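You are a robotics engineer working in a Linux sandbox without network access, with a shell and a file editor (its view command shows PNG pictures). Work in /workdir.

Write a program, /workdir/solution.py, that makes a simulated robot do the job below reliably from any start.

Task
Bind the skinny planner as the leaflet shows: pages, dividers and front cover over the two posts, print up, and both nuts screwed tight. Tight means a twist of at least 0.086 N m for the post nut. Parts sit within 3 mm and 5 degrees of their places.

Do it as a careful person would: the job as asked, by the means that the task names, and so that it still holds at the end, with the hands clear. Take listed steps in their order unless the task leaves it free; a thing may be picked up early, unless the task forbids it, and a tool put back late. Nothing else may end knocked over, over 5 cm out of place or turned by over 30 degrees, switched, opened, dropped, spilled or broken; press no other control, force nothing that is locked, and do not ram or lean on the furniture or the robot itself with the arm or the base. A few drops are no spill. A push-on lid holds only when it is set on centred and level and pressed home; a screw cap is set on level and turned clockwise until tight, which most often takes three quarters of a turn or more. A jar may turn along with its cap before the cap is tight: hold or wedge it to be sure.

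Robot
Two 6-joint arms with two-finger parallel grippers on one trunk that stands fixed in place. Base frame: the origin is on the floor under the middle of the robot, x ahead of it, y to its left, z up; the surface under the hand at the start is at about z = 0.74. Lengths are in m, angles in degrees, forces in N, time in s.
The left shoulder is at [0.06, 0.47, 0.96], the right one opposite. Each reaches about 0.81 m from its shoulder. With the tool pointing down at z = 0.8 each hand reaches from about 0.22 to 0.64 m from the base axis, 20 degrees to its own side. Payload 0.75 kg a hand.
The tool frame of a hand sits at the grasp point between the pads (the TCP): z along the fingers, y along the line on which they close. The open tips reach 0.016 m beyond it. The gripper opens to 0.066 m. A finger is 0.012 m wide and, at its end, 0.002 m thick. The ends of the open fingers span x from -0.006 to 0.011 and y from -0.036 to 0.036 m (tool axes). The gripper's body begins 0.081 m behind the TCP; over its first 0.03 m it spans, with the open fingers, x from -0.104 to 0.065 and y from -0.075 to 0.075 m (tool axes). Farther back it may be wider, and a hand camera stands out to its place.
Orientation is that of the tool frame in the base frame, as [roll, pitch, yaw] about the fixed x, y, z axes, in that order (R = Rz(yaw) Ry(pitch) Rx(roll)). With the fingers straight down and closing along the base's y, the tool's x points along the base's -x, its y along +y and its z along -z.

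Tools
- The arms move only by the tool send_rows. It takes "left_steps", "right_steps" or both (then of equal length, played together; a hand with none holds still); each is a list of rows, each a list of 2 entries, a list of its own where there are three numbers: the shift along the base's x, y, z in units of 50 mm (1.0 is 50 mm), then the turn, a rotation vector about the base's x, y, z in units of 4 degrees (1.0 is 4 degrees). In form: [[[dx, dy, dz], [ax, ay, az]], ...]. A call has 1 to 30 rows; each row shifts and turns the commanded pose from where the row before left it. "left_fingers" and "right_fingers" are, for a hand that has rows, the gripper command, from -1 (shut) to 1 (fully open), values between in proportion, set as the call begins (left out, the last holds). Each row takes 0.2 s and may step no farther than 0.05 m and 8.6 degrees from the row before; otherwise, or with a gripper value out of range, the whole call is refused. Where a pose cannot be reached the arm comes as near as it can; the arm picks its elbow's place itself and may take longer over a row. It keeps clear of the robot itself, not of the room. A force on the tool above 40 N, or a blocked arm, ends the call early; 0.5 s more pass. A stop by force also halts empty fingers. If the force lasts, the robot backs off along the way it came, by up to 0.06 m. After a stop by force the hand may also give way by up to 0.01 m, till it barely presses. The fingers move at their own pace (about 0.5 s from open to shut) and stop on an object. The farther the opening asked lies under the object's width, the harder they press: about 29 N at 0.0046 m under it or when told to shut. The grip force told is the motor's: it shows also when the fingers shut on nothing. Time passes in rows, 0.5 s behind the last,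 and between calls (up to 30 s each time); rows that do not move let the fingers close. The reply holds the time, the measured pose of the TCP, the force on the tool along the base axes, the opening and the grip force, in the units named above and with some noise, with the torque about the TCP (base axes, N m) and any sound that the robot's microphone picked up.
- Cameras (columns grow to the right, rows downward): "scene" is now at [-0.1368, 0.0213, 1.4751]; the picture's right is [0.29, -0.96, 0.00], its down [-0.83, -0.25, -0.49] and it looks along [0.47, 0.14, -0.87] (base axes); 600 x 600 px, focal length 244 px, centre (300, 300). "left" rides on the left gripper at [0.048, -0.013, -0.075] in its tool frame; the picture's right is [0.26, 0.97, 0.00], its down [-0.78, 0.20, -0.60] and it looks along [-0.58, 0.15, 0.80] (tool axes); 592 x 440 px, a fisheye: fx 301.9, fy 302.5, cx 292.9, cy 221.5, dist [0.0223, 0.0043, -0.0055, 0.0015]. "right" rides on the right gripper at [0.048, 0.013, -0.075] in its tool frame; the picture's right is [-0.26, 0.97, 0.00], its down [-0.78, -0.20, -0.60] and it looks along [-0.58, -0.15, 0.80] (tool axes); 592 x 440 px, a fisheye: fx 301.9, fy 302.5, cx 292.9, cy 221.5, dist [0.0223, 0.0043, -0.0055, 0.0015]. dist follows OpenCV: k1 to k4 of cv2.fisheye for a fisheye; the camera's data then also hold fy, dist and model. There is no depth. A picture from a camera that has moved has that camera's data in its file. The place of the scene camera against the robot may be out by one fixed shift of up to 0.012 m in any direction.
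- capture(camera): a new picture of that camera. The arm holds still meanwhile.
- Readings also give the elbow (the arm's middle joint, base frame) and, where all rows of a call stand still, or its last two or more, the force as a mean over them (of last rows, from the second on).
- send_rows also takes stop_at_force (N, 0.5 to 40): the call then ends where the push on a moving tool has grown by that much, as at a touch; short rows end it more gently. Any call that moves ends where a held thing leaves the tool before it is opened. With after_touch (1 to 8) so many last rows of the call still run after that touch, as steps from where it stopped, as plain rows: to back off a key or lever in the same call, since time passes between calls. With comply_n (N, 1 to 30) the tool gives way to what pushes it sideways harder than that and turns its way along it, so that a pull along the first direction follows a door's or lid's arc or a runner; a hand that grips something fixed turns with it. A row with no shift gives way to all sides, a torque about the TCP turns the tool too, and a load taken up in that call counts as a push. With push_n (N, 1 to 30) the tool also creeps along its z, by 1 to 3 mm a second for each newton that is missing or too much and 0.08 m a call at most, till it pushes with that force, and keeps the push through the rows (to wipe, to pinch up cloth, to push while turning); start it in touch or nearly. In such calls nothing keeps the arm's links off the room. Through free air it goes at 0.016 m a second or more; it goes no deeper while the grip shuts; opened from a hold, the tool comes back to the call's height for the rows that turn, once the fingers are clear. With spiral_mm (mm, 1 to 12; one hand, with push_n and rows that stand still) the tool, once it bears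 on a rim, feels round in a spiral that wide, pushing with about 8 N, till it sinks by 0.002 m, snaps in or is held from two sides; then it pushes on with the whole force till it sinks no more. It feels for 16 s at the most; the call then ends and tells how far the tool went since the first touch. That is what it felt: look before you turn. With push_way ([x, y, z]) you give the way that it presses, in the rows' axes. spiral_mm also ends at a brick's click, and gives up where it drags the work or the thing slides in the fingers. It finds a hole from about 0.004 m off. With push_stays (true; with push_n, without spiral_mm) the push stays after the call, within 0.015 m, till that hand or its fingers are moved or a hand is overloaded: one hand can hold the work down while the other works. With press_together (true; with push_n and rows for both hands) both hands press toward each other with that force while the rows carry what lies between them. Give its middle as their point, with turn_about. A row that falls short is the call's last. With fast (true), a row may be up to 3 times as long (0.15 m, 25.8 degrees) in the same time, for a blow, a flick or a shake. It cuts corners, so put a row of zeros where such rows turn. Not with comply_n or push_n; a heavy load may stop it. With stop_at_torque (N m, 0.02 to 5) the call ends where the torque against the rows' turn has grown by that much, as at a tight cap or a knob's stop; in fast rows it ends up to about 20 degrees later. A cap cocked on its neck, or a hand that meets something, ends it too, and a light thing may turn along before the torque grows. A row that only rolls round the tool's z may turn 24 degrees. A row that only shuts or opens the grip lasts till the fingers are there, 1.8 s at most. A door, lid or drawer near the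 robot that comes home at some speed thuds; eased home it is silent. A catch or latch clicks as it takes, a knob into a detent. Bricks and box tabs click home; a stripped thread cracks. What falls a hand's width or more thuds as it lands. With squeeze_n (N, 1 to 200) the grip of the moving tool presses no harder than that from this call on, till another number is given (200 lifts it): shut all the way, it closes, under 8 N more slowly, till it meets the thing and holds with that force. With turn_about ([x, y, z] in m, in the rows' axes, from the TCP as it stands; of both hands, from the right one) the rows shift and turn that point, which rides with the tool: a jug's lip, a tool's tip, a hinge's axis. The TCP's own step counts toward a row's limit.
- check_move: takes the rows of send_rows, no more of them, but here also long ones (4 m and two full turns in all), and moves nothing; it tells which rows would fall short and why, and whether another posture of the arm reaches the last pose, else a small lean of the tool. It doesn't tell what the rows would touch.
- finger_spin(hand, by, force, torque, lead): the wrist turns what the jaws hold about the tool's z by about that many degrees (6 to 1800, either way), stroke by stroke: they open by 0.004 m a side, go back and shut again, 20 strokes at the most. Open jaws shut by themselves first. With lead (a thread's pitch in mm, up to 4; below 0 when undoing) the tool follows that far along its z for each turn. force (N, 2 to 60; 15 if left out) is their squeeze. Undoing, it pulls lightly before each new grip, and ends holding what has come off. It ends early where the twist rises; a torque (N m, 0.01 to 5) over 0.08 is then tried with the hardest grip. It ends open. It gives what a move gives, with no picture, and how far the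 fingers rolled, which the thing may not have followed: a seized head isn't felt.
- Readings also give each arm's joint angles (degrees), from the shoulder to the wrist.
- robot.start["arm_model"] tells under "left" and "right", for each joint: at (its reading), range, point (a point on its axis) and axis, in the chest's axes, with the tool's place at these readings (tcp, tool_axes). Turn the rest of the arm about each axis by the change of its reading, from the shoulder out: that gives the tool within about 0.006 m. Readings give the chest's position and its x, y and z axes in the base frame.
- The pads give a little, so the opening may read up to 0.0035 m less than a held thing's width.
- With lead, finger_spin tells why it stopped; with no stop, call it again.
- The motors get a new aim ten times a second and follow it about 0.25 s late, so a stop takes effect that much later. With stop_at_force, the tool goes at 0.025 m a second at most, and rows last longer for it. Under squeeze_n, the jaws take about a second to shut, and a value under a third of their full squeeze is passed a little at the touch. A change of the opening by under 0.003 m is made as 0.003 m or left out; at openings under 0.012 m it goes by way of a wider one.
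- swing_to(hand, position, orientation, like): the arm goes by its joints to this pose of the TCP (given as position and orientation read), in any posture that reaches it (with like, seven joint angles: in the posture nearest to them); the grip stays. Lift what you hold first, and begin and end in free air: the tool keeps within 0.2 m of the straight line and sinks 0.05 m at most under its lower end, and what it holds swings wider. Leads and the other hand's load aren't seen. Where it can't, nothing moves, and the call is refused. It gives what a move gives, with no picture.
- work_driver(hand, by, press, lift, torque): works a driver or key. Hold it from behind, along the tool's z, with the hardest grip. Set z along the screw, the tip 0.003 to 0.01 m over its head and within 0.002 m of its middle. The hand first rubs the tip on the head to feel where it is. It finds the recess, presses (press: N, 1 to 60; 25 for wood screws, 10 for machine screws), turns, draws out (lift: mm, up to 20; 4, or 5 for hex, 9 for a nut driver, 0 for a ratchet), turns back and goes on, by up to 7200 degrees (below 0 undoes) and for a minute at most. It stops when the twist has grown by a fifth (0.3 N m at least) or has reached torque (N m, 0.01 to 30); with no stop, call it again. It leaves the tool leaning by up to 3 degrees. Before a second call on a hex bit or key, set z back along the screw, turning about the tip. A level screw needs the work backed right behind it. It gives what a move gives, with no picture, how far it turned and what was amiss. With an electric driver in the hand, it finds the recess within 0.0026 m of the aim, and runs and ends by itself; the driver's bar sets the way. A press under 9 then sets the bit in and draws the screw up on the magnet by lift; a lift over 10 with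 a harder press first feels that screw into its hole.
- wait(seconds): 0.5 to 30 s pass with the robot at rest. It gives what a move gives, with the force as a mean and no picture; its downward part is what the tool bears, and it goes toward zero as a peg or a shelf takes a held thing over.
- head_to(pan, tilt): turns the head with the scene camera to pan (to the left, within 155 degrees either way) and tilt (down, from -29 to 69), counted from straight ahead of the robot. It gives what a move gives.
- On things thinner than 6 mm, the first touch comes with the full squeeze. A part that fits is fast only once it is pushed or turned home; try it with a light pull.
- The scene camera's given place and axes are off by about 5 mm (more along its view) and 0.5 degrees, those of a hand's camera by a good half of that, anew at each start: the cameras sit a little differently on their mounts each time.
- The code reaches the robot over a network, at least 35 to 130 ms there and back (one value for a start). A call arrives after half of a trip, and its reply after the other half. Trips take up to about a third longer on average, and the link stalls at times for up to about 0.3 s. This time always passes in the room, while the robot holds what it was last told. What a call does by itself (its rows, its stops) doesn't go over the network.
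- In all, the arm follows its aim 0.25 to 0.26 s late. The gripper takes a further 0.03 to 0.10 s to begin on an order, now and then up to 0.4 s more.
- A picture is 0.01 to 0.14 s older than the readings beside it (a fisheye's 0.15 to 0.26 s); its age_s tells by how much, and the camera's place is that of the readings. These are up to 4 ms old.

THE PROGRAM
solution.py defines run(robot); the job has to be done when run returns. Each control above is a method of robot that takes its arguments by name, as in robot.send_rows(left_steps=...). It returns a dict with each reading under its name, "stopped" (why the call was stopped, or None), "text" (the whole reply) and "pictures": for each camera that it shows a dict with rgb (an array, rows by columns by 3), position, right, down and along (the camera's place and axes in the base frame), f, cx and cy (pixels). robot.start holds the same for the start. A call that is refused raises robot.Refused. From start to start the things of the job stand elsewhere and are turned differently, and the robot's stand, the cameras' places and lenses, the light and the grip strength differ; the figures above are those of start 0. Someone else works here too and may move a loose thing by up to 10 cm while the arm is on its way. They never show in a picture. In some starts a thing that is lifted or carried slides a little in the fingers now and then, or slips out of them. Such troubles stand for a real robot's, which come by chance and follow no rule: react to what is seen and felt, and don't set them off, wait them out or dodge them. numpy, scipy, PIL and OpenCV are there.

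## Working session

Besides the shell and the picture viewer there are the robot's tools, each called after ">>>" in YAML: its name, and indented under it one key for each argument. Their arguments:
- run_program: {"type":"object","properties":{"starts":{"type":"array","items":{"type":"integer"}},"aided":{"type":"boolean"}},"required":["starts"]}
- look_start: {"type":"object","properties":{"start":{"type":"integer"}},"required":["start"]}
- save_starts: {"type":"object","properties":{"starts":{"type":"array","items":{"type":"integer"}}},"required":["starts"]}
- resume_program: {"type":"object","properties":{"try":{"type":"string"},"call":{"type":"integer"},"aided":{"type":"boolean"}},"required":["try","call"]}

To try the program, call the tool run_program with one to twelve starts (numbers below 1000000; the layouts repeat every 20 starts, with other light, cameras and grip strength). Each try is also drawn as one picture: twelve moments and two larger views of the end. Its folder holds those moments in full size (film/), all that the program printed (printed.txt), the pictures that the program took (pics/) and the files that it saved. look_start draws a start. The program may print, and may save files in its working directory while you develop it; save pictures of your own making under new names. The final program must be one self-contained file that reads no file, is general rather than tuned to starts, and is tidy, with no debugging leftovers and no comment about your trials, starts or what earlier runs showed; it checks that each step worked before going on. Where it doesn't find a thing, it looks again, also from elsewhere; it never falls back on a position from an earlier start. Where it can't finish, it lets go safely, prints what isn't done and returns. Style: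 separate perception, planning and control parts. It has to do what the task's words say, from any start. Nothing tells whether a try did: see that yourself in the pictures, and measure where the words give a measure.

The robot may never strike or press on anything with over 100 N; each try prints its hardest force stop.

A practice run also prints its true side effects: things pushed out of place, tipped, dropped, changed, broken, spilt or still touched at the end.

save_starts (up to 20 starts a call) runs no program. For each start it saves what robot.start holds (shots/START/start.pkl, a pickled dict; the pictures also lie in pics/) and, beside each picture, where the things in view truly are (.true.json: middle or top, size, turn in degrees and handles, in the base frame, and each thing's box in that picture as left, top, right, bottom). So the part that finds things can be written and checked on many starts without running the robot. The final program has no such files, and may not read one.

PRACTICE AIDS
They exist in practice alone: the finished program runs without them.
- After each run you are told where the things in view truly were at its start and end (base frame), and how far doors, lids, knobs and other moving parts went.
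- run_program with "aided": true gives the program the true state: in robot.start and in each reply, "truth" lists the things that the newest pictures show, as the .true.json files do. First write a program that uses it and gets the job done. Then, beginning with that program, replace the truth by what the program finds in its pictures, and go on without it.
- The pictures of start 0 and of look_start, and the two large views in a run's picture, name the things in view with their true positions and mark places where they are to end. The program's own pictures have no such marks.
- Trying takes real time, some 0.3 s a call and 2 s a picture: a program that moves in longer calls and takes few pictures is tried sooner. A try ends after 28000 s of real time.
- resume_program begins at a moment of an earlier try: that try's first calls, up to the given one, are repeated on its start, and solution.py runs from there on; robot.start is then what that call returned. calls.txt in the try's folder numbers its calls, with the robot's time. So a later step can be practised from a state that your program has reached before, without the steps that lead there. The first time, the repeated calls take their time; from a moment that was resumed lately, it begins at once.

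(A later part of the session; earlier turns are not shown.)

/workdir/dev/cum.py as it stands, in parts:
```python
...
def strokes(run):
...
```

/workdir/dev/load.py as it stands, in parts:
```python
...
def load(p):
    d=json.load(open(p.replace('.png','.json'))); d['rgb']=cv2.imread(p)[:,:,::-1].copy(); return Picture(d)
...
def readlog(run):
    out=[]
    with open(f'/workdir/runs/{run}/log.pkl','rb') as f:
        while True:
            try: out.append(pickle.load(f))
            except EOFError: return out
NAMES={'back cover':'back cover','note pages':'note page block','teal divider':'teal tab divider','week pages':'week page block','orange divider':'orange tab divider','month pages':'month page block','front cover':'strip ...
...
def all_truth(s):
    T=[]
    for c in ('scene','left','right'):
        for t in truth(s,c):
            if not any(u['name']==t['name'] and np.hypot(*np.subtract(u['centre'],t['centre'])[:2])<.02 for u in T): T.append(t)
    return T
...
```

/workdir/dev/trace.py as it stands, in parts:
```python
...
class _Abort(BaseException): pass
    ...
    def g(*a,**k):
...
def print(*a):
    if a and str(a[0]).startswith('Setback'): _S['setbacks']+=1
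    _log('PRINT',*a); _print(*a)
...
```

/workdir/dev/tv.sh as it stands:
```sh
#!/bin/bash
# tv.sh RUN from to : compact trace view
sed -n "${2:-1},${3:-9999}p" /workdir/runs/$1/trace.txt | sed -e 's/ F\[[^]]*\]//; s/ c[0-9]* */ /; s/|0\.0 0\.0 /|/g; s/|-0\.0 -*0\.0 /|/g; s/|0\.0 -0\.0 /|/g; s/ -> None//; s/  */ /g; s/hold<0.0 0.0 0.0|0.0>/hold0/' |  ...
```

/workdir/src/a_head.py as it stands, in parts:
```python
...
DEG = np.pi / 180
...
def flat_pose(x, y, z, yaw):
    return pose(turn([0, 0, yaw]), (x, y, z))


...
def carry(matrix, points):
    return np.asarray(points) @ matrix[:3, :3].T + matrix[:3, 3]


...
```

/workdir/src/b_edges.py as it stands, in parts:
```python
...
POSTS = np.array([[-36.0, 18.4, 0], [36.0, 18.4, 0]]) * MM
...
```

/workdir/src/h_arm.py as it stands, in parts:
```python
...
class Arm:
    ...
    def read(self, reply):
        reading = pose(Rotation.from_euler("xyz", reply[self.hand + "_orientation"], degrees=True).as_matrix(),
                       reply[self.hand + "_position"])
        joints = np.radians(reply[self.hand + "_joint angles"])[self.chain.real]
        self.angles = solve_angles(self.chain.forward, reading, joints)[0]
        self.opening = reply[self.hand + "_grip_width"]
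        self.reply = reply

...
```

```bash
cd /workdir && cat src/f_model.py | sed -n 1,172p; dev/tv.sh 022_start214 1 9999 220 | grep -n "fit_nut\|PRINT\|NOTE" | head -30
```

```text
# ======================================================================================
# Planning: the arm's geometry
# ======================================================================================

class Chain:
    """An arm's six joints as the robot reads them, in the base frame."""

    def __init__(self, model, chest):
        self.real = real = [k for k, (low, high) in enumerate(model["range"]) if high > low]
        self.rest = np.radians(model["at"])[real]
        self.limits = np.radians(model["range"])[real]
        self.axes = unit(np.array(model["axis"])[real]) @ chest[:3, :3].T
        self.points = carry(chest, np.array(model["point"])[real])
        self.tool = chest @ pose(nearest_rotation(np.array(model["tool_axes"]).T), model["tcp"])
        shoulder, elbow, wrist = self.points[[1, 2, 4]]
        self.shoulder = shift(*shoulder)
        self.span = np.linalg.norm(elbow - shoulder) + np.linalg.norm(wrist - elbow)
        self.wrist = carry(inverse(self.tool), wrist)

    def forward(self, angles):
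        """The tool's pose, and how it shifts and turns with each joint."""
        link, axes, points = np.eye(4), [], []
        for axis, point, rotation in zip(self.axes, self.points, turn(self.axes * (angles - self.rest)[:, None])):
            axes.append(link[:3, :3] @ axis)
            points.append(carry(link, point))
            link = link @ pose(rotation, point - rotation @ point)
        tool = link @ self.tool
        return tool, np.hstack([np.cross(axes, tool[:3, 3] - points), axes]).T


def solve_angles(forward, goal, near):
    """Joint angles close to `near` that bring the tool to the goal, and whether they do."""
    angles = np.array(near, float)
    for _ in range(30):
        tool, slope = forward(angles)
        miss = difference(goal, tool)
        if np.abs(miss).max() < 1e-6:
            break
        step = np.linalg.solve(slope.T @ slope + 1e-6 * np.eye(6), slope.T @ miss)
        angles += step * min(1, 0.3 / np.abs(step).max())
    return angles, np.abs(miss).max() < 1e-4


@dataclass
class Landmark:
    """A level thing that stood still while it was seen, once or more, as (angles, fit)."""
    place: np.ndarray
    height: float
    sightings: list = field(default_factory=list)


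class ArmModel:
    """Where a hand and its camera truly are, learnt from the landmarks that the camera sees.

    The unknowns are each joint's offset, how far it sags under its lever, and the camera's mount.
    """
    SPREAD = np.r_[np.array([0.3, 1.5, 1.5, 3, 3, 5]) * DEG, [1.5 * DEG] * 6, [1 * MM] * 3, [0.25 * DEG] * 3]
    POSTURE = np.array([32, 92, 0, 55]) * DEG
    SIGHTING_SPREAD = np.array([0.2 * MM, 0.2 * MM, 0.3 * MM, 0.3 * DEG, 0.2 * DEG, 0.1 * DEG])
    HEIGHT_SPREAD = 0.5 * MM

    def __init__(self, chain, mount):
        self.chain = chain
        self.mount = mount
        self.errors = np.zeros(len(self.SPREAD))
        self.landmarks = []

    def levers(self, angles):
        return self.chain.forward(angles)[1][2]

    def forward(self, angles):
        return self.chain.forward(angles + self.errors[:6] + self.errors[6:12] * self.levers(angles))

    def tool(self, angles):
        return self.forward(angles)[0]

    def camera_in_tool(self):
        return self.mount @ nudge(self.errors[12:])

    def camera(self, angles):
        return self.tool(angles) @ self.camera_in_tool()

    def reach(self, goal):
        """The elbow-up joint angles for a true pose of the tool, or None."""
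        chain = self.chain
        if np.linalg.norm(carry(goal, chain.wrist) - chain.shoulder[:3, 3]) > chain.span:
            return None
        bearings = [np.arctan2(*(place - chain.shoulder)[1::-1, 3]) for place in (goal, chain.tool)]
        seed = np.r_[chain.rest[0] + chain.axes[0, 2] * wrapped(bearings[0] - bearings[1]), self.POSTURE, 0]
        tool, slope = self.forward(seed)
        seed[5] = slope[5, 5] * wrapped(yaw_of(goal) - yaw_of(tool))
        angles, reached = solve_angles(self.forward, goal, seed)
        angles = wrapped(angles)
        return angles if reached and self.leeway(angles) > 0 else None

    def leeway(self, angles):
        """How far the tightest joint is from its stop, a straight elbow or a straight wrist."""
        low, high = self.chain.limits.T
        return min((angles - low).min(), (high - angles).min(), (angles[2] - 16 * DEG) / 2, angles[4] - 4 * DEG)

    def learn(self, landmark, angles, fit):
        """Adds a sighting, then adjusts the arm's errors and the landmarks' places together."""
        if not landmark.sightings:
            self.landmarks.append(landmark)
        landmark.sightings.append((angles, fit))
        for _ in range(3):
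            self.adjust()

    def forget(self, landmark):
        self.landmarks = [other for other in self.landmarks if other is not landmark]
        self.errors[:] = 0
        for _ in range(5):
            self.adjust()

    def worst_miss(self, landmark):
        misses = [self.sighting_miss(landmark.place, *sighting)[0] for sighting in landmark.sightings]
        return np.linalg.norm(np.array(misses)[:, :3], axis=1).max()

    def adjust(self):
        count = len(self.errors)
        size = count + 4 * len(self.landmarks)
        normal, pull = np.zeros((size, size)), np.zeros(size)
        normal[:count, :count] = np.diag(self.SPREAD ** -2.0)
        pull[:count] = -self.errors / self.SPREAD ** 2
        for first, landmark in zip(range(count, size, 4), self.landmarks):
            normal[first + 2, first + 2] += self.HEIGHT_SPREAD ** -2
            pull[first + 2] += (landmark.height - landmark.place[2, 3]) / self.HEIGHT_SPREAD ** 2
            unknowns = np.r_[:count, first:first + 4]
            for angles, fit in landmark.sightings:
                miss, slope = self.sighting_miss(landmark.place, angles, fit)
                weight = np.linalg.inv(np.linalg.inv(fit.information + np.eye(6))
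                                       + np.diag(self.SIGHTING_SPREAD ** 2))
                weight /= 1 + (miss @ weight @ miss) / 30 * (len(self.landmarks) > 1)
                normal[np.ix_(unknowns, unknowns)] += slope.T @ weight @ slope
                pull[unknowns] -= slope.T @ weight @ miss
        step = np.linalg.solve(normal, pull)
        self.errors += step[:count]
        for change, landmark in zip(step[count:].reshape(-1, 4), self.landmarks):
            landmark.place = flat_pose(*(np.r_[landmark.place[:3, 3], yaw_of(landmark.place)] + change))

    def sighting_miss(self, place, angles, fit):
        """How far a landmark lies from where it was seen, and how that changes with each unknown."""
        tool, joints = self.forward(angles)
        camera = tool @ self.camera_in_tool()
        back = place[:3, :3].T

        def felt_at_landmark(motions, centre):
            shifts = motions[:3] + np.cross(motions[3:].T, place[:3, 3] - centre).T
            return np.vstack([back @ shifts, back @ motions[3:]])

        joints = felt_at_landmark(joints, tool[:3, 3])
        mount = felt_at_landmark(np.kron(np.eye(2), camera[:3, :3]), camera[:3, 3])
        own = felt_at_landmark(np.eye(6)[:, [0, 1, 2, 5]], place[:3, 3])
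        slope = np.hstack([-joints, -joints * self.levers(angles), -mount, own])
        return as_vector(inverse(camera @ fit.in_camera) @ place), slope


def straight_path(model, start, end, pace):
    """Joint angles that take the tool along a straight line, by at most `pace` or 7 degrees a step."""
    ends = [model.tool(angles)[:3, 3] for angles in (start, end)]
    count = int(max(np.linalg.norm(ends[1] - ends[0]) / pace, np.abs(end - start).max() / (7 * DEG))) + 1
    while True:
        path = []
        for share in np.arange(1, count + 1) / count:
            between = start + share * (end - start)
            goal = pose(model.tool(between)[:3, :3], ends[0] + share * (ends[1] - ends[0]))
            angles, reached = solve_angles(model.forward, goal, between)
            path.append(angles if reached and model.leeway(angles) > 0 else between)
        tools = [model.tool(angles) for angles in [start, *path]]
        if count > 90 or all(np.linalg.norm(difference(b, a)[3:]) < 6.5 * DEG for a, b in zip(tools, tools[1:])):
            return path
        count += 1 + count // 5
142: 318.9 p56 PRINT Setback: the week pages sits askew between the fingers.
262: 620.6 p89 > fit_nut 0
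310: 679.2 p113 NOTE send_rows stopped in row 7 (left hand): the force on the tool passed its limit at 56 N (the readings are from after the stop); the commanded pose is now the measured one
311: 679.2 p113 ! fit_nut Setback the left arm fell short (stopped in row 7 (left hand): the force on the tool passed its limit at 56 N (the readings are from after the stop); the commanded pose is now the measured one)
312: 679.2 p113 PRINT Setback: the left arm fell short (stopped in row 7 (left hand): the force on the tool passed its limit at 56 N (the readings are from after the stop); the commanded pose is now the measured one).
313: 679.2 p113 > fit_nut 0
397: 793.0 p155 ! fit_nut Setback the nut can't be found or reached
398: 793.0 p155 PRINT Setback: the nut can't be found or reached.
399: 793.0 p155 > fit_nut 0
482: 906.7 p200 ! fit_nut Setback the nut can't be found or reached
483: 906.7 p200 PRINT Setback: the nut can't be found or reached.
484: 906.7 p200 > fit_nut 0
567:1020.8 p246 ! fit_nut Setback the nut can't be found or reached
568:1020.8 p246 PRINT Setback: the nut can't be found or reached.
569:1020.8 p246 > fit_nut 0
652:1134.5 p290 ! fit_nut Setback the nut can't be found or reached
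653:1134.5 p290 PRINT Setback: the nut can't be found or reached.
654:1134.5 p290 > fit_nut 0
734:1245.1 p329 ! fit_nut Setback the nut can't be found or reached
735:1245.1 p329 PRINT Setback: the nut can't be found or reached.
736:1245.1 p329 > fit_nut 0
816:1355.2 p368 ! fit_nut Setback the nut can't be found or reached
817:1355.2 p368 PRINT Setback: the nut can't be found or reached.
818:1355.2 p368 > fit_nut 0
898:1466.2 p408 ! fit_nut Setback the nut can't be found or reached
899:1466.2 p408 PRINT Setback: the nut can't be found or reached.
900:1469.7 p408 PRINT Not done: nut 1 not tight, nut 2 not tight.
```

```bash
cd /workdir && dev/tv.sh 022_start214 262 345 230; dev/tv.sh 022_start214 1 3 400
```

```text
 620.6 p89 > fit_nut 0
 620.6 p89 > has_nut 0
 620.6 p89 = has_nut -> False 
 620.6 p89 = choose_leg nut <235.3 363.7 756.0|0.0> <239.3 261.4 785.0|86.7> [] 
 623.4 p91 = sight_nuts <235.3 363.7 756.0|0.0> 0.11 -> [<232.2 366.7 755.0|0.0>] 
 623.4 p91 = choose_leg nut <232.0 366.6 756.0|0.0> <239.3 261.4 785.0|86.7> [] 
 623.4 p91 > overview <235.3 363.7 756.0|0.0>
 626.5 p92 = overview -> . 
 626.5 p92 = spot_tray [<325.7 447.9 750.0|7.9>, <325.7 447.9 750.0|2.9>, <325.7 447.9 750.0|12.9>, <325.7 447.9 750.0|-2.1>, <325.7 447.9 750.0|17.9>] -> <324.7 449.6 750.0|8.0> 
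 626.5 p92 = spot_nuts 0.756 [0.03525, 0.4353, 0.1637, 0.5637] -> [<234.5 366.5 756.0|0.0>, <340.1 246.5 756.0|0.0>] 
 629.5 p93 = sight_nuts <234.5 366.5 756.0|0.0> 0.11 -> [<232.5 366.9 755.2|0.0>] 
 629.5 p93 = choose_leg nut <232.3 366.8 756.0|0.0> <239.3 261.4 785.0|86.7> [] 
 631.5 p94 = sight_nuts <232.3 366.8 756.0|0.0> 0.11 -> [<232.3 367.0 756.2|0.0>] 
 631.5 p94 = choose_leg nut <232.3 367.0 756.0|0.0> <239.3 261.4 785.0|86.7> [] 
 634.5 p96 = sight_nuts <340.1 246.5 756.0|0.0> 0.11 -> [<232.5 367.0 755.2|0.0>] 
 634.5 p96 = choose_leg nut <232.8 366.3 756.0|0.0> <239.3 261.4 785.0|86.7> [] 
 637.7 p97 = sight_nuts <232.8 366.3 756.0|0.0> 0.11 -> [<233.5 367.2 750.9|0.0>] 
 637.7 p97 = choose_leg nut <232.5 366.9 756.0|0.0> <239.3 261.4 785.0|86.7> [] 
 637.7 p97 = choose_leg nut <242.8 -95.5 756.0|0.0> <239.3 261.4 785.0|86.7> [] 
 644.4 p98 = sight_nuts <242.8 -95.5 756.0|0.0> 0.11 -> [<241.7 -98.1 753.2|0.0>] 
 644.4 p98 = choose_leg nut <241.0 -97.9 756.0|0.0> <239.3 261.4 785.0|86.7> [] 
 644.4 p98 > overview <242.8 -95.5 756.0|0.0>
 647.6 p100 = overview -> . 
 647.6 p100 = spot_tray [<331.4 -85.2 750.0|6.3>, <331.4 -85.2 750.0|1.3>, <331.4 -85.2 750.0|11.3>, <331.4 -85.2 750.0|-3.7>, <331.4 -85.2 750.0|16.3>] -> <331.2 -85.5 750.0|6.2> 
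 647.6 p100 = spot_nuts 0.756 [0.04284, 0.4428, -0.2955, 0.1045] -> [<240.8 -95.1 756.0|0.0>] 
 650.9 p101 = sight_nuts <240.8 -95.1 756.0|0.0> 0.11 -> [<241.7 -97.7 753.3|0.0>] 
 650.9 p101 = choose_leg nut <240.9 -97.6 756.0|0.0> <239.3 261.4 785.0|86.7> [] 
 652.9 p103 = sight_nuts <240.9 -97.6 756.0|0.0> 0.11 -> [<241.6 -97.9 753.5|0.0>] 
 652.9 p103 = choose_leg nut <241.0 -97.7 756.0|0.0> <239.3 261.4 785.0|86.7> [] 
 656.9 p104 = spot_nuts 0.756 [0.12, 0.62, -0.45, 0.85] -> [<232.8 374.4 756.0|0.0>, <553.2 374.4 756.0|0.0>, <339.6 258.0 756.0|0.0>] 
 656.9 p104 > overview <232.8 374.4 756.0|0.0>
 658.8 p105 = overview -> . 
 658.8 p105 = spot_tray [<324.7 449.6 750.0|8.0>, <324.7 449.6 750.0|3.0>, <324.7 449.6 750.0|13.0>, <324.7 449.6 750.0|-2.0>, <324.7 449.6 750.0|18.0>] -> <324.5 449.7 750.0|8.0> 
 658.8 p105 = spot_nuts 0.756 [0.0328, 0.4328, 0.1744, 0.5744] -> [<234.4 366.4 756.0|0.0>, <340.0 247.6 756.0|0.0>] 
 661.8 p106 = sight_nuts <234.4 366.4 756.0|0.0> 0.11 -> [<232.8 366.7 752.8|0.0>] 
 661.8 p106 = choose_leg nut <232.1 366.5 756.0|0.0> <239.3 261.4 785.0|86.7> [] 
 663.8 p108 = sight_nuts <232.1 366.5 756.0|0.0> 0.11 -> [<232.6 366.7 754.8|0.0>] 
 663.8 p108 = choose_leg nut <232.4 366.6 756.0|0.0> <239.3 261.4 785.0|86.7> [] 
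 666.9 p109 = sight_nuts <340.0 247.6 756.0|0.0> 0.11 -> [<230.3 370.4 750.7|0.0>] 
 666.9 p109 = choose_leg nut <232.6 366.0 756.0|0.0> <239.3 261.4 785.0|86.7> [] 
 669.9 p111 = sight_nuts <232.6 366.0 756.0|0.0> 0.11 -> [<232.3 366.8 755.7|0.0>] 
 669.9 p111 = choose_leg nut <232.3 366.8 756.0|0.0> <239.3 261.4 785.0|86.7> [] 
 669.9 p111 > overview <553.2 374.4 756.0|0.0>
 673.8 p112 = overview -> . 
 673.8 p112 = spot_nuts 0.756 [0.3532, 0.7532, 0.1744, 0.5744] -> [<539.2 340.0 756.0|0.0>] 
 676.6 p113 TRUE planleaf(642,231,873|-5,t0)
 676.6 p113 = sight_nuts <539.2 340.0 756.0|0.0> 0.11 -> [<626.1 325.3 762.9|0.0>] 
 676.6 p113 = choose_leg nut <626.1 325.3 762.9|0.0> <239.3 261.4 785.0|86.7> [] 
 679.2 p113 NOTE send_rows stopped in row 7 (left hand): the force on the tool passed its limit at 56 N (the readings are from after the stop); the commanded pose is now the measured one
 679.2 p113 ! fit_nut Setback the left arm fell short (stopped in row 7 (left hand): the force on the tool passed its limit at 56 N (the readings are from after the stop); the commanded pose is now the measured one)
 679.2 p113 PRINT Setback: the left arm fell short (stopped in row 7 (left hand): the force on the tool passed its limit at 56 N (the readings are from after the stop); the commanded pose is now the measured one).
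 679.2 p113 > fit_nut 0
 679.2 p113 > has_nut 0
 679.2 p113 = has_nut -> False 
 683.0 p114 = spot_nuts 0.756 [0.12, 0.62, -0.45, 0.85] -> [<232.8 373.2 756.0|0.0>, <339.6 258.0 756.0|0.0>] 
 683.0 p114 > overview <232.8 373.2 756.0|0.0>
 684.9 p115 = overview -> . 
 684.9 p115 = spot_tray [<324.5 449.7 750.0|8.0>, <324.5 449.7 750.0|3.0>, <324.5 449.7 750.0|13.0>, <324.5 449.7 750.0|-2.0>, <324.5 449.7 750.0|18.0>] -> <324.7 449.2 750.0|8.0> 
 684.9 p115 = spot_nuts 0.756 [0.0328, 0.4328, 0.1732, 0.5732] -> [<234.4 366.4 756.0|0.0>, <340.0 246.4 756.0|0.0>, <283.6 234.4 756.0|0.0>] 
 688.1 p117 = sight_nuts <234.4 366.4 756.0|0.0> 0.11 -> [<233.0 367.2 752.0|0.0>] 
 688.1 p117 = choose_leg nut <232.0 367.0 756.0|0.0> <239.3 261.4 785.0|86.7> [] 
 690.2 p118 = sight_nuts <232.0 367.0 756.0|0.0> 0.11 -> [<232.8 366.7 755.3|0.0>] 
 690.2 p118 = choose_leg nut <232.7 366.7 756.0|0.0> <239.3 261.4 785.0|86.7> [] 
 693.2 p119 TRUE planleaf(696,213,873|-1,t0)
 693.2 p119 = sight_nuts <340.0 246.4 756.0|0.0> 0.11 -> [<230.4 370.6 750.8|0.0>] 
 693.2 p119 = choose_leg nut <232.7 366.0 756.0|0.0> <239.3 261.4 785.0|86.7> [] 
 696.2 p120 = sight_nuts <232.7 366.0 756.0|0.0> 0.11 -> [<232.7 366.6 755.2|0.0>] 
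 696.2 p120 = choose_leg nut <232.5 366.5 756.0|0.0> <239.3 261.4 785.0|86.7> [] 
 696.2 p120 > overview <339.6 258.0 756.0|0.0>
 699.5 p121 = overview -> . 
 699.5 p121 = spot_nuts 0.756 [0.1396, 0.5396, 0.058, 0.458] -> [<233.2 365.2 756.0|0.0>, <338.8 244.0 756.0|0.0>, <283.6 239.2 756.0|0.0>] 
 702.3 p122 = sight_nuts <233.2 365.2 756.0|0.0> 0.11 -> [<232.7 366.9 753.8|0.0>] 
 702.3 p122 = choose_leg nut <232.2 366.8 756.0|0.0> <239.3 261.4 785.0|86.7> [] 
 704.4 p124 = sight_nuts <232.2 366.8 756.0|0.0> 0.11 -> [<232.1 366.8 756.5|0.0>] 
 704.4 p124 = choose_leg nut <232.2 366.9 756.0|0.0> <239.3 261.4 785.0|86.7> [] 
 707.6 p125 = sight_nuts <338.8 244.0 756.0|0.0> 0.11 -> [<230.5 370.3 751.2|0.0>] 
 707.6 p125 = choose_leg nut <232.6 366.0 756.0|0.0> <239.3 261.4 785.0|86.7> [] 
 710.7 p127 = sight_nuts <232.6 366.0 756.0|0.0> 0.11 -> [<232.3 366.5 757.0|0.0>] 
 710.7 p127 = choose_leg nut <232.5 366.6 756.0|0.0> <239.3 261.4 785.0|86.7> [] 
 710.7 p127 > overview <340.0 250.0 0.0|0.0>
 714.0 p128 = overview -> . 
 714.0 p128 = spot_nuts 0.756 [0.14, 0.54, 0.05, 0.45] -> [<232.4 363.2 756.0|0.0>, <339.2 244.4 756.0|0.0>, <284.0 239.6 756.0|0.0>] 
 716.8 p129 = sight_nuts <232.4 363.2 756.0|0.0> 0.11 -> [<232.7 366.8 754.2|0.0>] 
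 716.8 p129 = choose_leg nut <232.3 366.6 756.0|0.0> <239.3 261.4 785.0|86.7> [] 
 1.2 p1 TRUE backcove(301,241,757|-5,t0) notepage(351,458,760|9,t0) tealtab(374,-176,759|6,t0) weekpage(365,374,760|9,t0) orantab(356,-5,759|6,t0) montpage(338,543,760|9,t0) strifron(359,-91,759|6,t0) postnut(246,371,751|-57,t0) postnut(255,-101,751|186,t0) covetray(345,-93,749|6,t0) planleaf(613,230,873|0,t0) pagetray(336,456,749|9,t0)
 2.5 p2 > calibrate back cover
 2.5 p2 > find back cover
```

```bash
cd /workdir && python - <<'EOF'
exec(open('/workdir/dev/load.py').read())
for s in range(20):
    T=all_truth(s); g=lambda n:[t for t in T if t['name']==n]
    b=g('back cover')[0]; P=carry(flat_pose(*b['centre'][:2],0,(b['yaw']+90)*DEG),POSTS)
    l=[t for t in T if 'leaflet' in t['name']][0]
    print(s,'leaf',l['centre'],l['size'],l['yaw'],'| back',b['centre'][:2],int(b['yaw']+90),'postx %.0f %.0f'%tuple(P[:,0]*1e3),'| trays',[(t['centre'][:2],int(t['yaw'])) for t in T if 'tray' in t['name']],'maxx %.3f'%max(t['centre'][0] for t in T if t['name'] in NAMES.values()))
print(set(t['name'] for s in range(20) for t in all_truth(s)))
EOF
grep -n "HAND_BODY\|def finger_ends" -A3 src/b_edges.py | head -30; for r in runs/022_*; do echo -n "$r: "; awk '/fit_nut/{exit} {print}' $r/trace.txt | grep -o "backcove([^)]*)" | sed -n '1p;$p' | tr '\n' ' '; echo; done
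```

```text
0 leaf [0.645, 0.236, 0.873] [0.42, 0.193, 0.265] -100.0 | back [0.342, 0.254] 70 postx 312 337 | trays [([0.33, -0.053], -95), ([0.31, 0.515], -92)] maxx 0.358
1 leaf [0.686, 0.274, 0.873] [0.42, 0.193, 0.265] -82.0 | back [0.439, 0.24] 215 postx 479 420 | trays [([0.36, -0.038], -87), ([0.372, 0.573], -97)] maxx 0.439
2 leaf [0.634, 0.226, 0.873] [0.42, 0.193, 0.265] -85.0 | back [0.419, 0.195] -75 postx 427 446 | trays [([0.345, -0.058], -93), ([0.311, 0.486], -88)] maxx 0.419
3 leaf [0.664, 0.165, 0.873] [0.42, 0.193, 0.265] -86.0 | back [0.391, 0.192] -32 postx 370 431 | trays [([0.38, -0.08], -82)] maxx 0.412
4 leaf [0.677, 0.181, 0.873] [0.42, 0.193, 0.265] -91.0 | back [0.448, 0.162] -10 postx 416 487 | trays [([0.369, -0.126], -83), ([0.382, 0.43], -88)] maxx 0.448
5 leaf [0.734, 0.23, 0.873] [0.42, 0.193, 0.265] -87.0 | back [0.461, 0.265] 122 postx 464 426 | trays [([0.413, -0.064], -95), ([0.425, 0.489], -90)] maxx 0.461
6 leaf [0.643, 0.263, 0.873] [0.42, 0.193, 0.265] -83.0 | back [0.334, 0.305] 1 postx 298 370 | trays [([0.337, -0.018], -88), ([0.337, 0.597], -82)] maxx 0.363
7 leaf [0.657, 0.283, 0.873] [0.42, 0.193, 0.265] -89.0 | back [0.446, 0.244] -10 postx 414 485 | trays [([0.373, 0.031], -95), ([0.395, 0.509], -87)] maxx 0.446
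8 leaf [0.618, 0.238, 0.873] [0.42, 0.193, 0.265] -91.0 | back [0.35, 0.26] 17 postx 310 379 | trays [([0.335, -0.01], -94), ([0.338, 0.491], -89)] maxx 0.362
9 leaf [0.66, 0.222, 0.873] [0.42, 0.193, 0.265] -85.0 | back [0.38, 0.185] -27 postx 356 420 | trays [([0.376, 0.454], -90), ([0.39, -0.021], -90)] maxx 0.411
10 leaf [0.7, 0.136, 0.873] [0.42, 0.193, 0.265] -95.0 | back [0.379, 0.146] 262 postx 402 392 | trays [([0.391, -0.174], -83)] maxx 0.422
156:HAND_BODY = np.c_[box(-104, 65, -75, 75), [-81] * 4] * MM
157-# The outline of a finger's end, in millimetres in the tool frame, from its pad outwards.
158-FINGER_INNER = [(-15.75, 3.87, -24), (-1.57, 0, 16), (7.6, 0, 16)]
159-FINGER_OUTER = [(8.2, 2.19, 16), (12.3, 10.54, -4)]
--
166:def finger_ends(opening):
167-    """The corners of both fingers' ends, in the tool frame."""
168-    return np.vstack([finger_corners(opening, side)[1:4] for side in (1, -1)]) * MM
169-
runs/022_start200: backcove(342,254,757|70,t0) backcove(334,256,757|70,t0) 
runs/022_start202: backcove(418,195,757|-75,t0) backcove(416,198,757|-75,t0) 
runs/022_start203: backcove(391,192,757|-32,t0) backcove(382,192,757|-30,t0) 
runs/022_start205: backcove(462,265,757|122,t0) backcove(458,270,757|122,t0) 
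runs/022_start210: backcove(379,146,757|262,t0) backcove(380,147,757|261,t0) 
runs/022_start214: backcove(301,241,757|-5,t0) backcove(289,244,757|-4,t0) 
runs/022_start217: backcove(413,135,757|131,t0) backcove(409,139,757|130,t0) 
runs/022_start219: backcove(351,135,757|66,t0) backcove(348,137,757|66,t0) 
runs/022_start301: backcove(438,241,757|215,t0) backcove(438,242,757|216,t0) 
runs/022_start318: backcove(358,273,757|191,t0) backcove(359,271,757|191,t0) 
runs/022_start7: backcove(446,244,757|-10,t0) backcove(442,248,757|-10,t0) 
runs/022_start9: backcove(380,185,757|-27,t0) backcove(371,185,757|-24,t0) Traceback (most recent call last):
  File "<stdin>", line 5, in <module>
IndexError: list index out of range
```

```bash
cd /workdir && grep -n "def slide_planner" -A32 old/src_wedge/j_task.py; dev/tv.sh 022_start219 1 9999 200 | grep -n "fit_nut\|PRINT\|NOTE" | head -8;  dev/tv.sh 022_start219 1 9999 200 | awk '/> fit_nut 1/{f=1} f{print; n++} n>40{exit}'
```

```text
179:    def slide_planner(self, goals):
180-        """Takes the planner by its sides and slides it to the best of the goals."""
181-        arm, bench = self.use(self.builder), self.bench
182-        for _ in range(3):
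183-            slide = self.choose_slide(goals)
184-            arm.travel(bench.planner @ slide.grip)
185-            if self.sight_planner(arm.look()):
186-                break
187-        else:
188-            raise Setback("the planner isn't where it was")
189-        arm.move(shift(z=14 * MM) @ bench.planner @ slide.grip, pace=8 * MM)
190-        arm.move(bench.planner @ slide.grip, pace=3 * MM, rest=1, trust=0.0)
191-        arm.grip(0, squeeze_n=self.SHEET_SQUEEZE)
192-        if not arm.holds(bench.top):
193-            raise Setback("the fingers didn't close on the planner")
194-        grip = slide.grip.copy()
195-        grip[[0, 2], 3] = (inverse(bench.planner) @ arm.tool)[[0, 2], 3]
196-        try:
197-            arm.drag([at_height(place, bench.planner[2, 3] + 1 * MM) @ grip for place in slide.way[1:]])
198-        finally:
199-            bench.planner = levelled(arm.tool @ inverse(grip), bench.stack_z)
200-        self.let_go()
201-        if not self.sight_planner(arm.look()) or not is_near(bench.planner, slide.way[-1], 12 * MM, 6 * DEG):
202-            raise Setback("the planner didn't get to where it was slid")
203-
204-    # ---- The sheets
205-
206-    def note_if_bound(self, picture, part, place):
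207-        """Tells whether the sheet lies flat on the others with both posts in its holes, and notes it."""
208-        seat = at_height(self.bench.planner, self.bench.stack_z + part.thickness)
209-        rise = (place - seat)[2, 3]
210-        if not is_near(place, seat, 20 * MM, 20 * DEG) or abs(rise) > 2 * MM or tilt_of(place) > 3 * DEG:
211-            return False
192: 469.4 p77 > fit_nut 0
320: 912.7 p124 > fit_nut 1
435:1095.7 p167 ! fit_nut Setback the nut can't be found or reached
436:1095.7 p167 PRINT Setback: the nut can't be found or reached.
437:1095.7 p167 > fit_nut 1
522:1208.8 p198 ! fit_nut Setback the nut can't be found or reached
523:1208.8 p198 PRINT Setback: the nut can't be found or reached.
524:1208.8 p198 > fit_nut 1
 912.7 p124 > fit_nut 1
 912.7 p124 > has_nut 1
 912.7 p124 = has_nut -> False 
 921.8 p124 = choose_leg nut <310.6 -96.3 756.0|0.0> <360.7 184.6 785.0|90.9> [] -> leg 3.0 right hold<1.5 0.0 0.0|0.0> <310.6 -96.3 756.0|60.0>-><305.0 -30.0 756.0|60.0> relay (4s cpu)
 925.6 p125 TRUE postnut(294,167,772|50,t0) postnut(315,-101,751|178,t0)
 925.6 p126 TRUE postnut(294,167,772|50,t0) postnut(315,-101,751|178,t0)
 925.6 p126 = sight_nuts <310.6 -96.3 756.0|60.0> 0.11 -> [<310.2 -97.9 755.9|60.0>] 
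 936.4 p126 = pick nut leg 3.0 right hold<1.5 0.0 0.0|0.0> <310.2 -98.0 756.0|60.0>-><305.0 -30.0 756.0|60.0> relay toolT<310.7 -96.6 817.8|0.1 0.5 59.4> w13.8 gripT<0.7 0.0 7.8|0.0> 
 938.2 p127 TRUE postnut(294,167,772|50,t0) postnut(312,-34,803|178,t0)
 938.2 p128 TRUE postnut(294,167,772|50,t0) postnut(312,-34,803|178,t0)
 938.2 p128 = sight_held nut <306.8 -32.1 806.3|-0.3 0.0 60.1> -> fit 1.00 <307.1 -30.9 806.4|-0.3 0.0 60.1> 
 938.2 p128 = look_with_load -> . toolT<307.1 -31.5 814.1|-0.3 0.0 60.1> w13.8 gripT<-0.5 -0.3 7.7|0.0> 
 938.2 p128 > put_down <305.0 -30.0 756.0|60.0>
 946.4 p128 = lower_and_let_go <305.0 -30.0 756.0|60.0> 0.001 toolT<307.0 -24.9 819.2|0.1 -0.4 59.6> w65.8 
 950.5 p128 = choose_leg nut <305.0 -30.0 756.0|60.0> <360.7 184.6 785.0|90.9> [<310.2 -98.0 756.0|60.0>] -> leg 0.4 left hold<1.5 0.0 0.0|0.0> <305.0 -30.0 756.0|-60.0>-><360.7 184.6 785.0|90.9> last
 955.2 p129 TRUE postnut(311,-30,751|178,t0)
 955.2 p130 = sight_nuts <305.0 -30.0 756.0|-60.0> 0.11 -> [] 
 955.2 p130 > overview <305.0 -30.0 756.0|60.0>
 965.0 p131 TRUE postnut(294,167,772|50,t0) postnut(311,-30,751|178,t0)
 965.0 p132 TRUE postnut(294,167,772|50,t0) postnut(311,-30,751|178,t0)
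 965.0 p132 = overview -> . 
 965.0 p132 = spot_tray [<400.7 -99.2 750.0|-1.7>, <400.7 -99.2 750.0|-6.7>, <400.7 -99.2 750.0|3.3>, <400.7 -99.2 750.0|-11.7>, <400.7 -99.2 750.0|8.3>] -> <400.4 -99.6 750.0|-1.8> 
 965.0 p132 = spot_nuts 0.756 [0.105, 0.505, -0.23, 0.17] -> [<305.4 -24.8 756.0|0.0>, <340.2 157.6 756.0|0.0>] 
 968.4 p133 TRUE postnut(294,167,772|50,t0) postnut(311,-30,751|178,t0)
 968.4 p133 = sight_nuts <305.4 -24.8 756.0|0.0> 0.11 -> [<306.0 -26.8 753.7|0.0>] 
 972.8 p133 = choose_leg nut <305.5 -26.6 756.0|0.0> <360.7 184.6 785.0|90.9> [<310.2 -98.0 756.0|60.0>] -> leg 0.4 left hold<1.5 0.0 0.0|0.0> <305.5 -26.6 756.0|-60.0>-><360.7 184.6 785.0|90.9> last 
 977.5 p134 TRUE postnut(294,167,772|50,t0) postnut(311,-30,751|178,t0)
 977.5 p134 = sight_nuts <305.5 -26.6 756.0|-60.0> 0.11 -> [] 
 982.4 p135 TRUE postnut(294,167,772|50,t0) postnut(311,-30,751|178,t0)
 982.4 p136 TRUE postnut(294,167,772|50,t0) postnut(311,-30,751|178,t0)
 982.4 p136 = sight_nuts <340.2 157.6 756.0|0.0> 0.11 -> [] 
 986.2 p137 TRUE postnut(294,167,772|50,t0) postnut(311,-30,751|178,t0)
 986.2 p137 = spot_nuts 0.756 [0.12, 0.62, -0.45, 0.85] -> [<318.0 -26.4 756.0|0.0>, <310.8 175.2 756.0|0.0>, <403.2 189.6 756.0|0.0>] 
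 986.2 p137 > overview <318.0 -26.4 756.0|0.0>
 990.5 p138 TRUE postnut(294,167,772|50,t0) postnut(311,-30,751|178,t0)
 990.5 p139 TRUE postnut(294,167,772|50,t0) postnut(311,-30,751|178,t0)
 990.5 p139 = overview -> . 
 990.5 p139 = spot_tray [<400.4 -99.6 750.0|-1.8>, <400.4 -99.6 750.0|-6.8>, <400.4 -99.6 750.0|3.2>, <400.4 -99.6 750.0|-11.8>, <400.4 -99.6 750.0|8.2>] -> <400.2 -99.8 750.0|-1.7> 
 990.5 p139 = spot_nuts 0.756 [0.118, 0.518, -0.2264, 0.1736] -> [<304.0 -26.0 756.0|0.0>, <337.6 168.4 756.0|0.0>] 
 993.8 p140 TRUE postnut(294,167,772|50,t0) postnut(311,-30,751|178,t0)
 993.8 p140 = sight_nuts <304.0 -26.0 756.0|0.0> 0.11 -> [<306.2 -26.7 753.5|0.0>] 
```

View /workdir/start0/pics/000_scene.png

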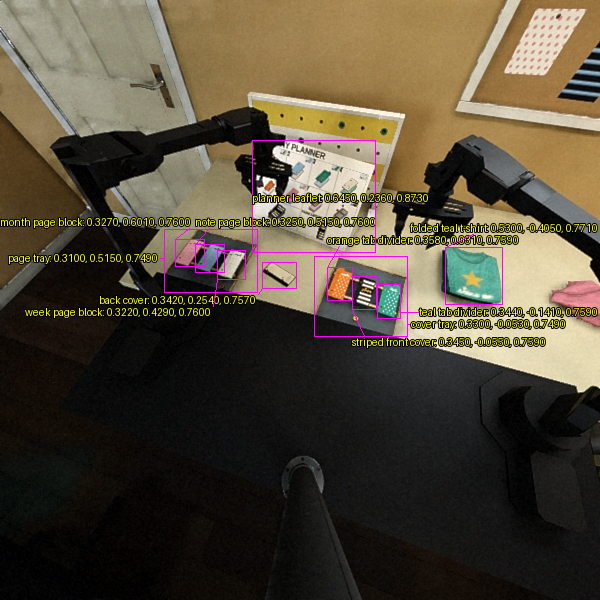

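```bash
cd /workdir && python dev/mont.py 022_start219 3 0.9 130 133 134; python - <<'EOF'
exec(open('/workdir/dev/load.py').read())
for s in range(11,20):
    T=all_truth(s); g=lambda n:[t for t in T if t['name']==n]
    if not g('back cover'): print(s,'no back'); continue
    b=g('back cover')[0]; P=carry(flat_pose(*b['centre'][:2],0,(b['yaw']+90)*DEG),POSTS)
    l=[t for t in T if 'leaflet' in t['name']][0]
    print(s,'leaf',l['centre'][:2],l['yaw'],'| back',b['centre'][:2],int(b['yaw']+90),'postx %.0f %.0f'%tuple(P[:,0]*1e3),'| trays',[(t['centre'][:2],int(t['yaw'])) for t in T if 'tray' in t['name']],'maxx %.3f'%max(t['centre'][0] for t in T if t['name'] in NAMES.values()))
for s in range(20): print(s,[(t['name'],t['centre'][:2],t['foot_top_z'][1]) for t in all_truth(s) if not any(w in t['name'] for w in ('cover','block','divider','nut','tray','leaflet'))])
EOF
```

```text
Traceback (most recent call last):
  File "<stdin>", line 6, in <module>
IndexError: list index out of range
```

View /workdir/m.png

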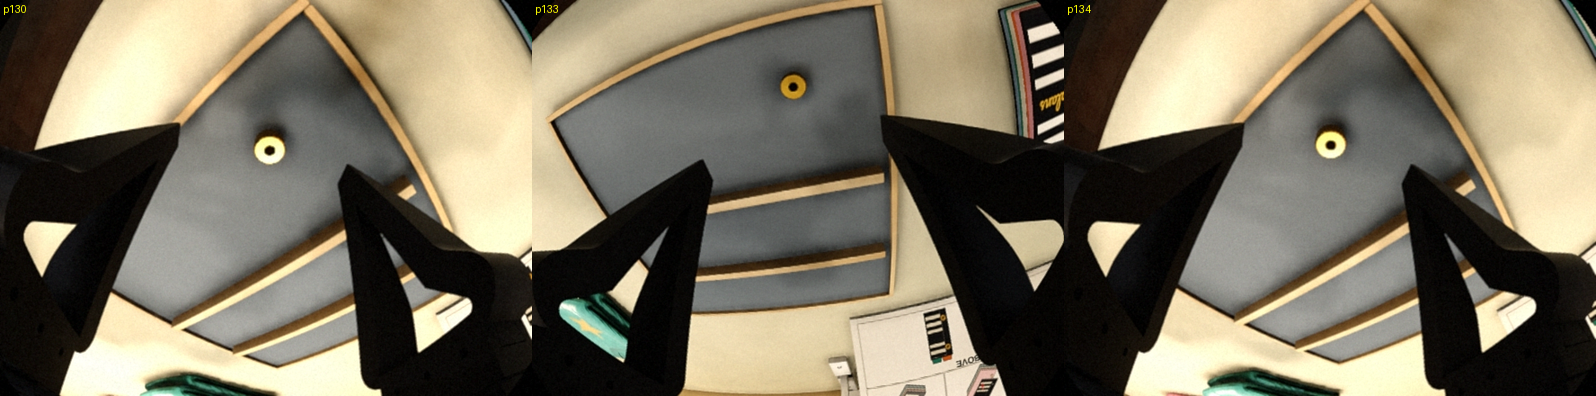

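```bash
cd /workdir && python - <<'EOF'
exec(open('/workdir/dev/load.py').read())
for s in range(11,20):
    T=all_truth(s); g=lambda n:[t for t in T if t['name']==n]
    if not g('back cover'): print(s,'no back'); continue
    b=g('back cover')[0]; P=carry(flat_pose(*b['centre'][:2],0,(b['yaw']+90)*DEG),POSTS)
    l=[(t['centre'][:2],t['yaw']) for t in T if 'leaflet' in t['name']]
    print(s,'leaf',l,'| back',b['centre'][:2],int(b['yaw']+90),'postx %.0f %.0f'%tuple(P[:,0]*1e3),'| trays',[(t['centre'][:2],int(t['yaw'])) for t in T if 'tray' in t['name']],'maxx %.3f'%max(t['centre'][0] for t in T if t['name'] in NAMES.values()))
for s in range(20): print(s,[(t['name'][-12:],*t['centre'][:2],t['foot_top_z'][1]) for t in all_truth(s) if not any(w in t['name'] for w in ('cover','block','divider','nut','tray','leaflet')) and t['centre'][0]<.75 and t['foot_top_z'][1]>.74])
L=readlog('022_start214')
for i,(n,k,r) in enumerate(L):
    if isinstance(r,dict) and r.get('stopped') and '56 N' in r['stopped']: print(L[i-3][2].get('left_position'),r['left_position'],r['left_orientation'],r['left_wrist_force'])
for n,k,r in L:
    for t in r.get('truth',[]) if isinstance(r,dict) else []:
        if 'leaflet' in t['name'] and t['centre'][0]!=globals().get('_x'): _x=t['centre'][0]; print(r.get('time'),t['centre'])
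EOF
```

```text
11 leaf [] | back [0.309, 0.19] 187 postx 347 276 | trays [([0.327, -0.128], -95)] maxx 0.366
12 leaf [([0.686, 0.131], -88.0)] | back [0.406, 0.178] 27 postx 366 430 | trays [([0.399, -0.089], -93), ([0.362, 0.41], -91)] maxx 0.424
13 leaf [] | back [0.404, 0.14] -44 postx 391 443 | trays [([0.382, -0.108], -87)] maxx 0.419
14 leaf [([0.613, 0.23], -90.0)] | back [0.301, 0.241] -5 postx 267 338 | trays [([0.345, -0.093], -84), ([0.336, 0.456], -81)] maxx 0.374
15 leaf [([0.626, 0.237], -96.0)] | back [0.367, 0.223] -4 postx 332 404 | trays [([0.345, -0.048], -91), ([0.339, 0.507], -89)] maxx 0.367
16 leaf [([0.678, 0.177], -92.0)] | back [0.418, 0.218] 122 postx 421 383 | trays [([0.37, -0.045], -94), ([0.398, 0.446], -96)] maxx 0.422
17 leaf [([0.719, 0.126], -91.0)] | back [0.413, 0.135] 131 postx 423 375 | trays [([0.423, -0.138], -88), ([0.443, 0.389], -98)] maxx 0.470
18 leaf [([0.636, 0.291], -93.0)] | back [0.358, 0.273] 191 postx 397 326 | trays [([0.328, 0.032], -83), ([0.329, 0.524], -95)] maxx 0.358
19 leaf [([0.693, 0.175], -90.0)] | back [0.351, 0.135] 66 postx 320 349 | trays [([0.405, -0.104], -92)] maxx 0.429
0 [('teal t-shirt', 0.53, -0.405, 0.782)]
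1 [('teal t-shirt', 0.58, -0.355, 0.782)]
2 [('teal t-shirt', 0.53, -0.405, 0.782)]
3 []
4 [('teal t-shirt', 0.58, -0.454, 0.782)]
5 []
6 []
7 [('teal t-shirt', 0.58, -0.355, 0.782)]
8 [('teal t-shirt', 0.53, -0.405, 0.782)]
9 []
10 [('teal t-shirt', 0.58, -0.505, 0.782)]
11 [('teal t-shirt', 0.53, -0.454, 0.782)]
12 []
13 [('teal t-shirt', 0.58, -0.455, 0.782)]
14 [('teal t-shirt', 0.53, -0.405, 0.782)]
15 []
16 []
17 []
18 [('teal t-shirt', 0.53, -0.355, 0.782)]
19 []
[0.5645, 0.3487, 0.8432] [0.6183, 0.3282, 0.8473] [177.3, 1.5, 176.7] [6.7, -3.5, 4.9]
0.0 [0.613, 0.23, 0.873]
676.6 [0.642, 0.231, 0.873]
679.2 [0.706, 0.212, 0.881]
None [0.696, 0.213, 0.873]
```

```bash
cd /workdir
dev/tv.sh 022_start200 1 9999 250 | grep -n "PRINT\|NOTE\|> fit_nut\|> bind_sheet" | cut -c1-150; grep -n "turn_nut\|face_nut\|PRINT" runs/022_start200/trace.txt | awk '/fit_nut|turn_nut|PRINT|face_nut/' | sed -n '/ERR/,+0p' | cut -c1-200
```

```text
58: 116.6 p37 > bind_sheet note pages
77: 159.1 p43 > bind_sheet teal divider
105: 288.2 p55 > bind_sheet week pages
124: 348.1 p62 PRINT Setback: the week pages sits askew between the fingers.
125: 350.6 p62 NOTE send_rows stopped in row 4 (left hand): the held thing left the tool; the commanded pose is now the measured one
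126: 350.6 p62 PRINT Setback: the left arm fell short (stopped in row 4 (left hand): the held thing left the tool; the commanded pose is now the measu
127: 353.3 p62 > bind_sheet week pages
137: 396.6 p67 PRINT Setback: the fingers didn't close on the week pages.
138: 401.4 p67 > bind_sheet week pages
146: 438.7 p71 NOTE send_rows stopped in row 3 (left hand): the held thing left the tool; the commanded pose is now the measured one
149: 438.7 p71 PRINT Setback: the left arm fell short (stopped in row 3 (left hand): the held thing left the tool; the commanded pose is now the measu
150: 442.8 p71 > bind_sheet week pages
160: 480.5 p76 PRINT Setback: the fingers didn't close on the week pages.
161: 485.1 p76 > bind_sheet week pages
184: 553.3 p85 > bind_sheet orange divider
205: 616.1 p94 PRINT Setback: the orange divider sits askew between the fingers.
208: 628.4 p94 > bind_sheet orange divider
228: 657.9 p102 > bind_sheet month pages
247: 695.3 p108 > bind_sheet front cover
268: 755.4 p117 > fit_nut 0
404:1265.1 p169 > fit_nut 1
481:1550.0 p196 PRINT Setback: the fingers didn't close on the nut on its post.
482:1554.0 p196 > fit_nut 1
513:1640.9 p208 PRINT Setback: the fingers didn't close on the nut on its post.
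514:1644.8 p208 > fit_nut 1
550:1748.1 p224 NOTE send_rows stopped in row 3 (left hand): the held thing left the tool; the commanded pose is now the measured one
553:1748.1 p224 PRINT Setback: the fingers didn't close on the nut on its post.
554:1752.0 p224 > fit_nut 1
623:2001.2 p251 PRINT ABORTED by dev cap
479:1550.0 c924  p196   = turn_nut 0/30 t0.090 p15 ERR left 69 
511:1640.9 c983  p208   = turn_nut 0/30 t0.090 p15 ERR left 16 
551:1748.1 c1058 p224   = turn_nut 0/30 t0.120 p19 ERR left -34 
621:2001.2 c1238 p251   = turn_nut 0/30 t0.120 p19 ERR left -293 z779.0 w13.4 F[-0.8 -0.4 7.7] T0.01
```

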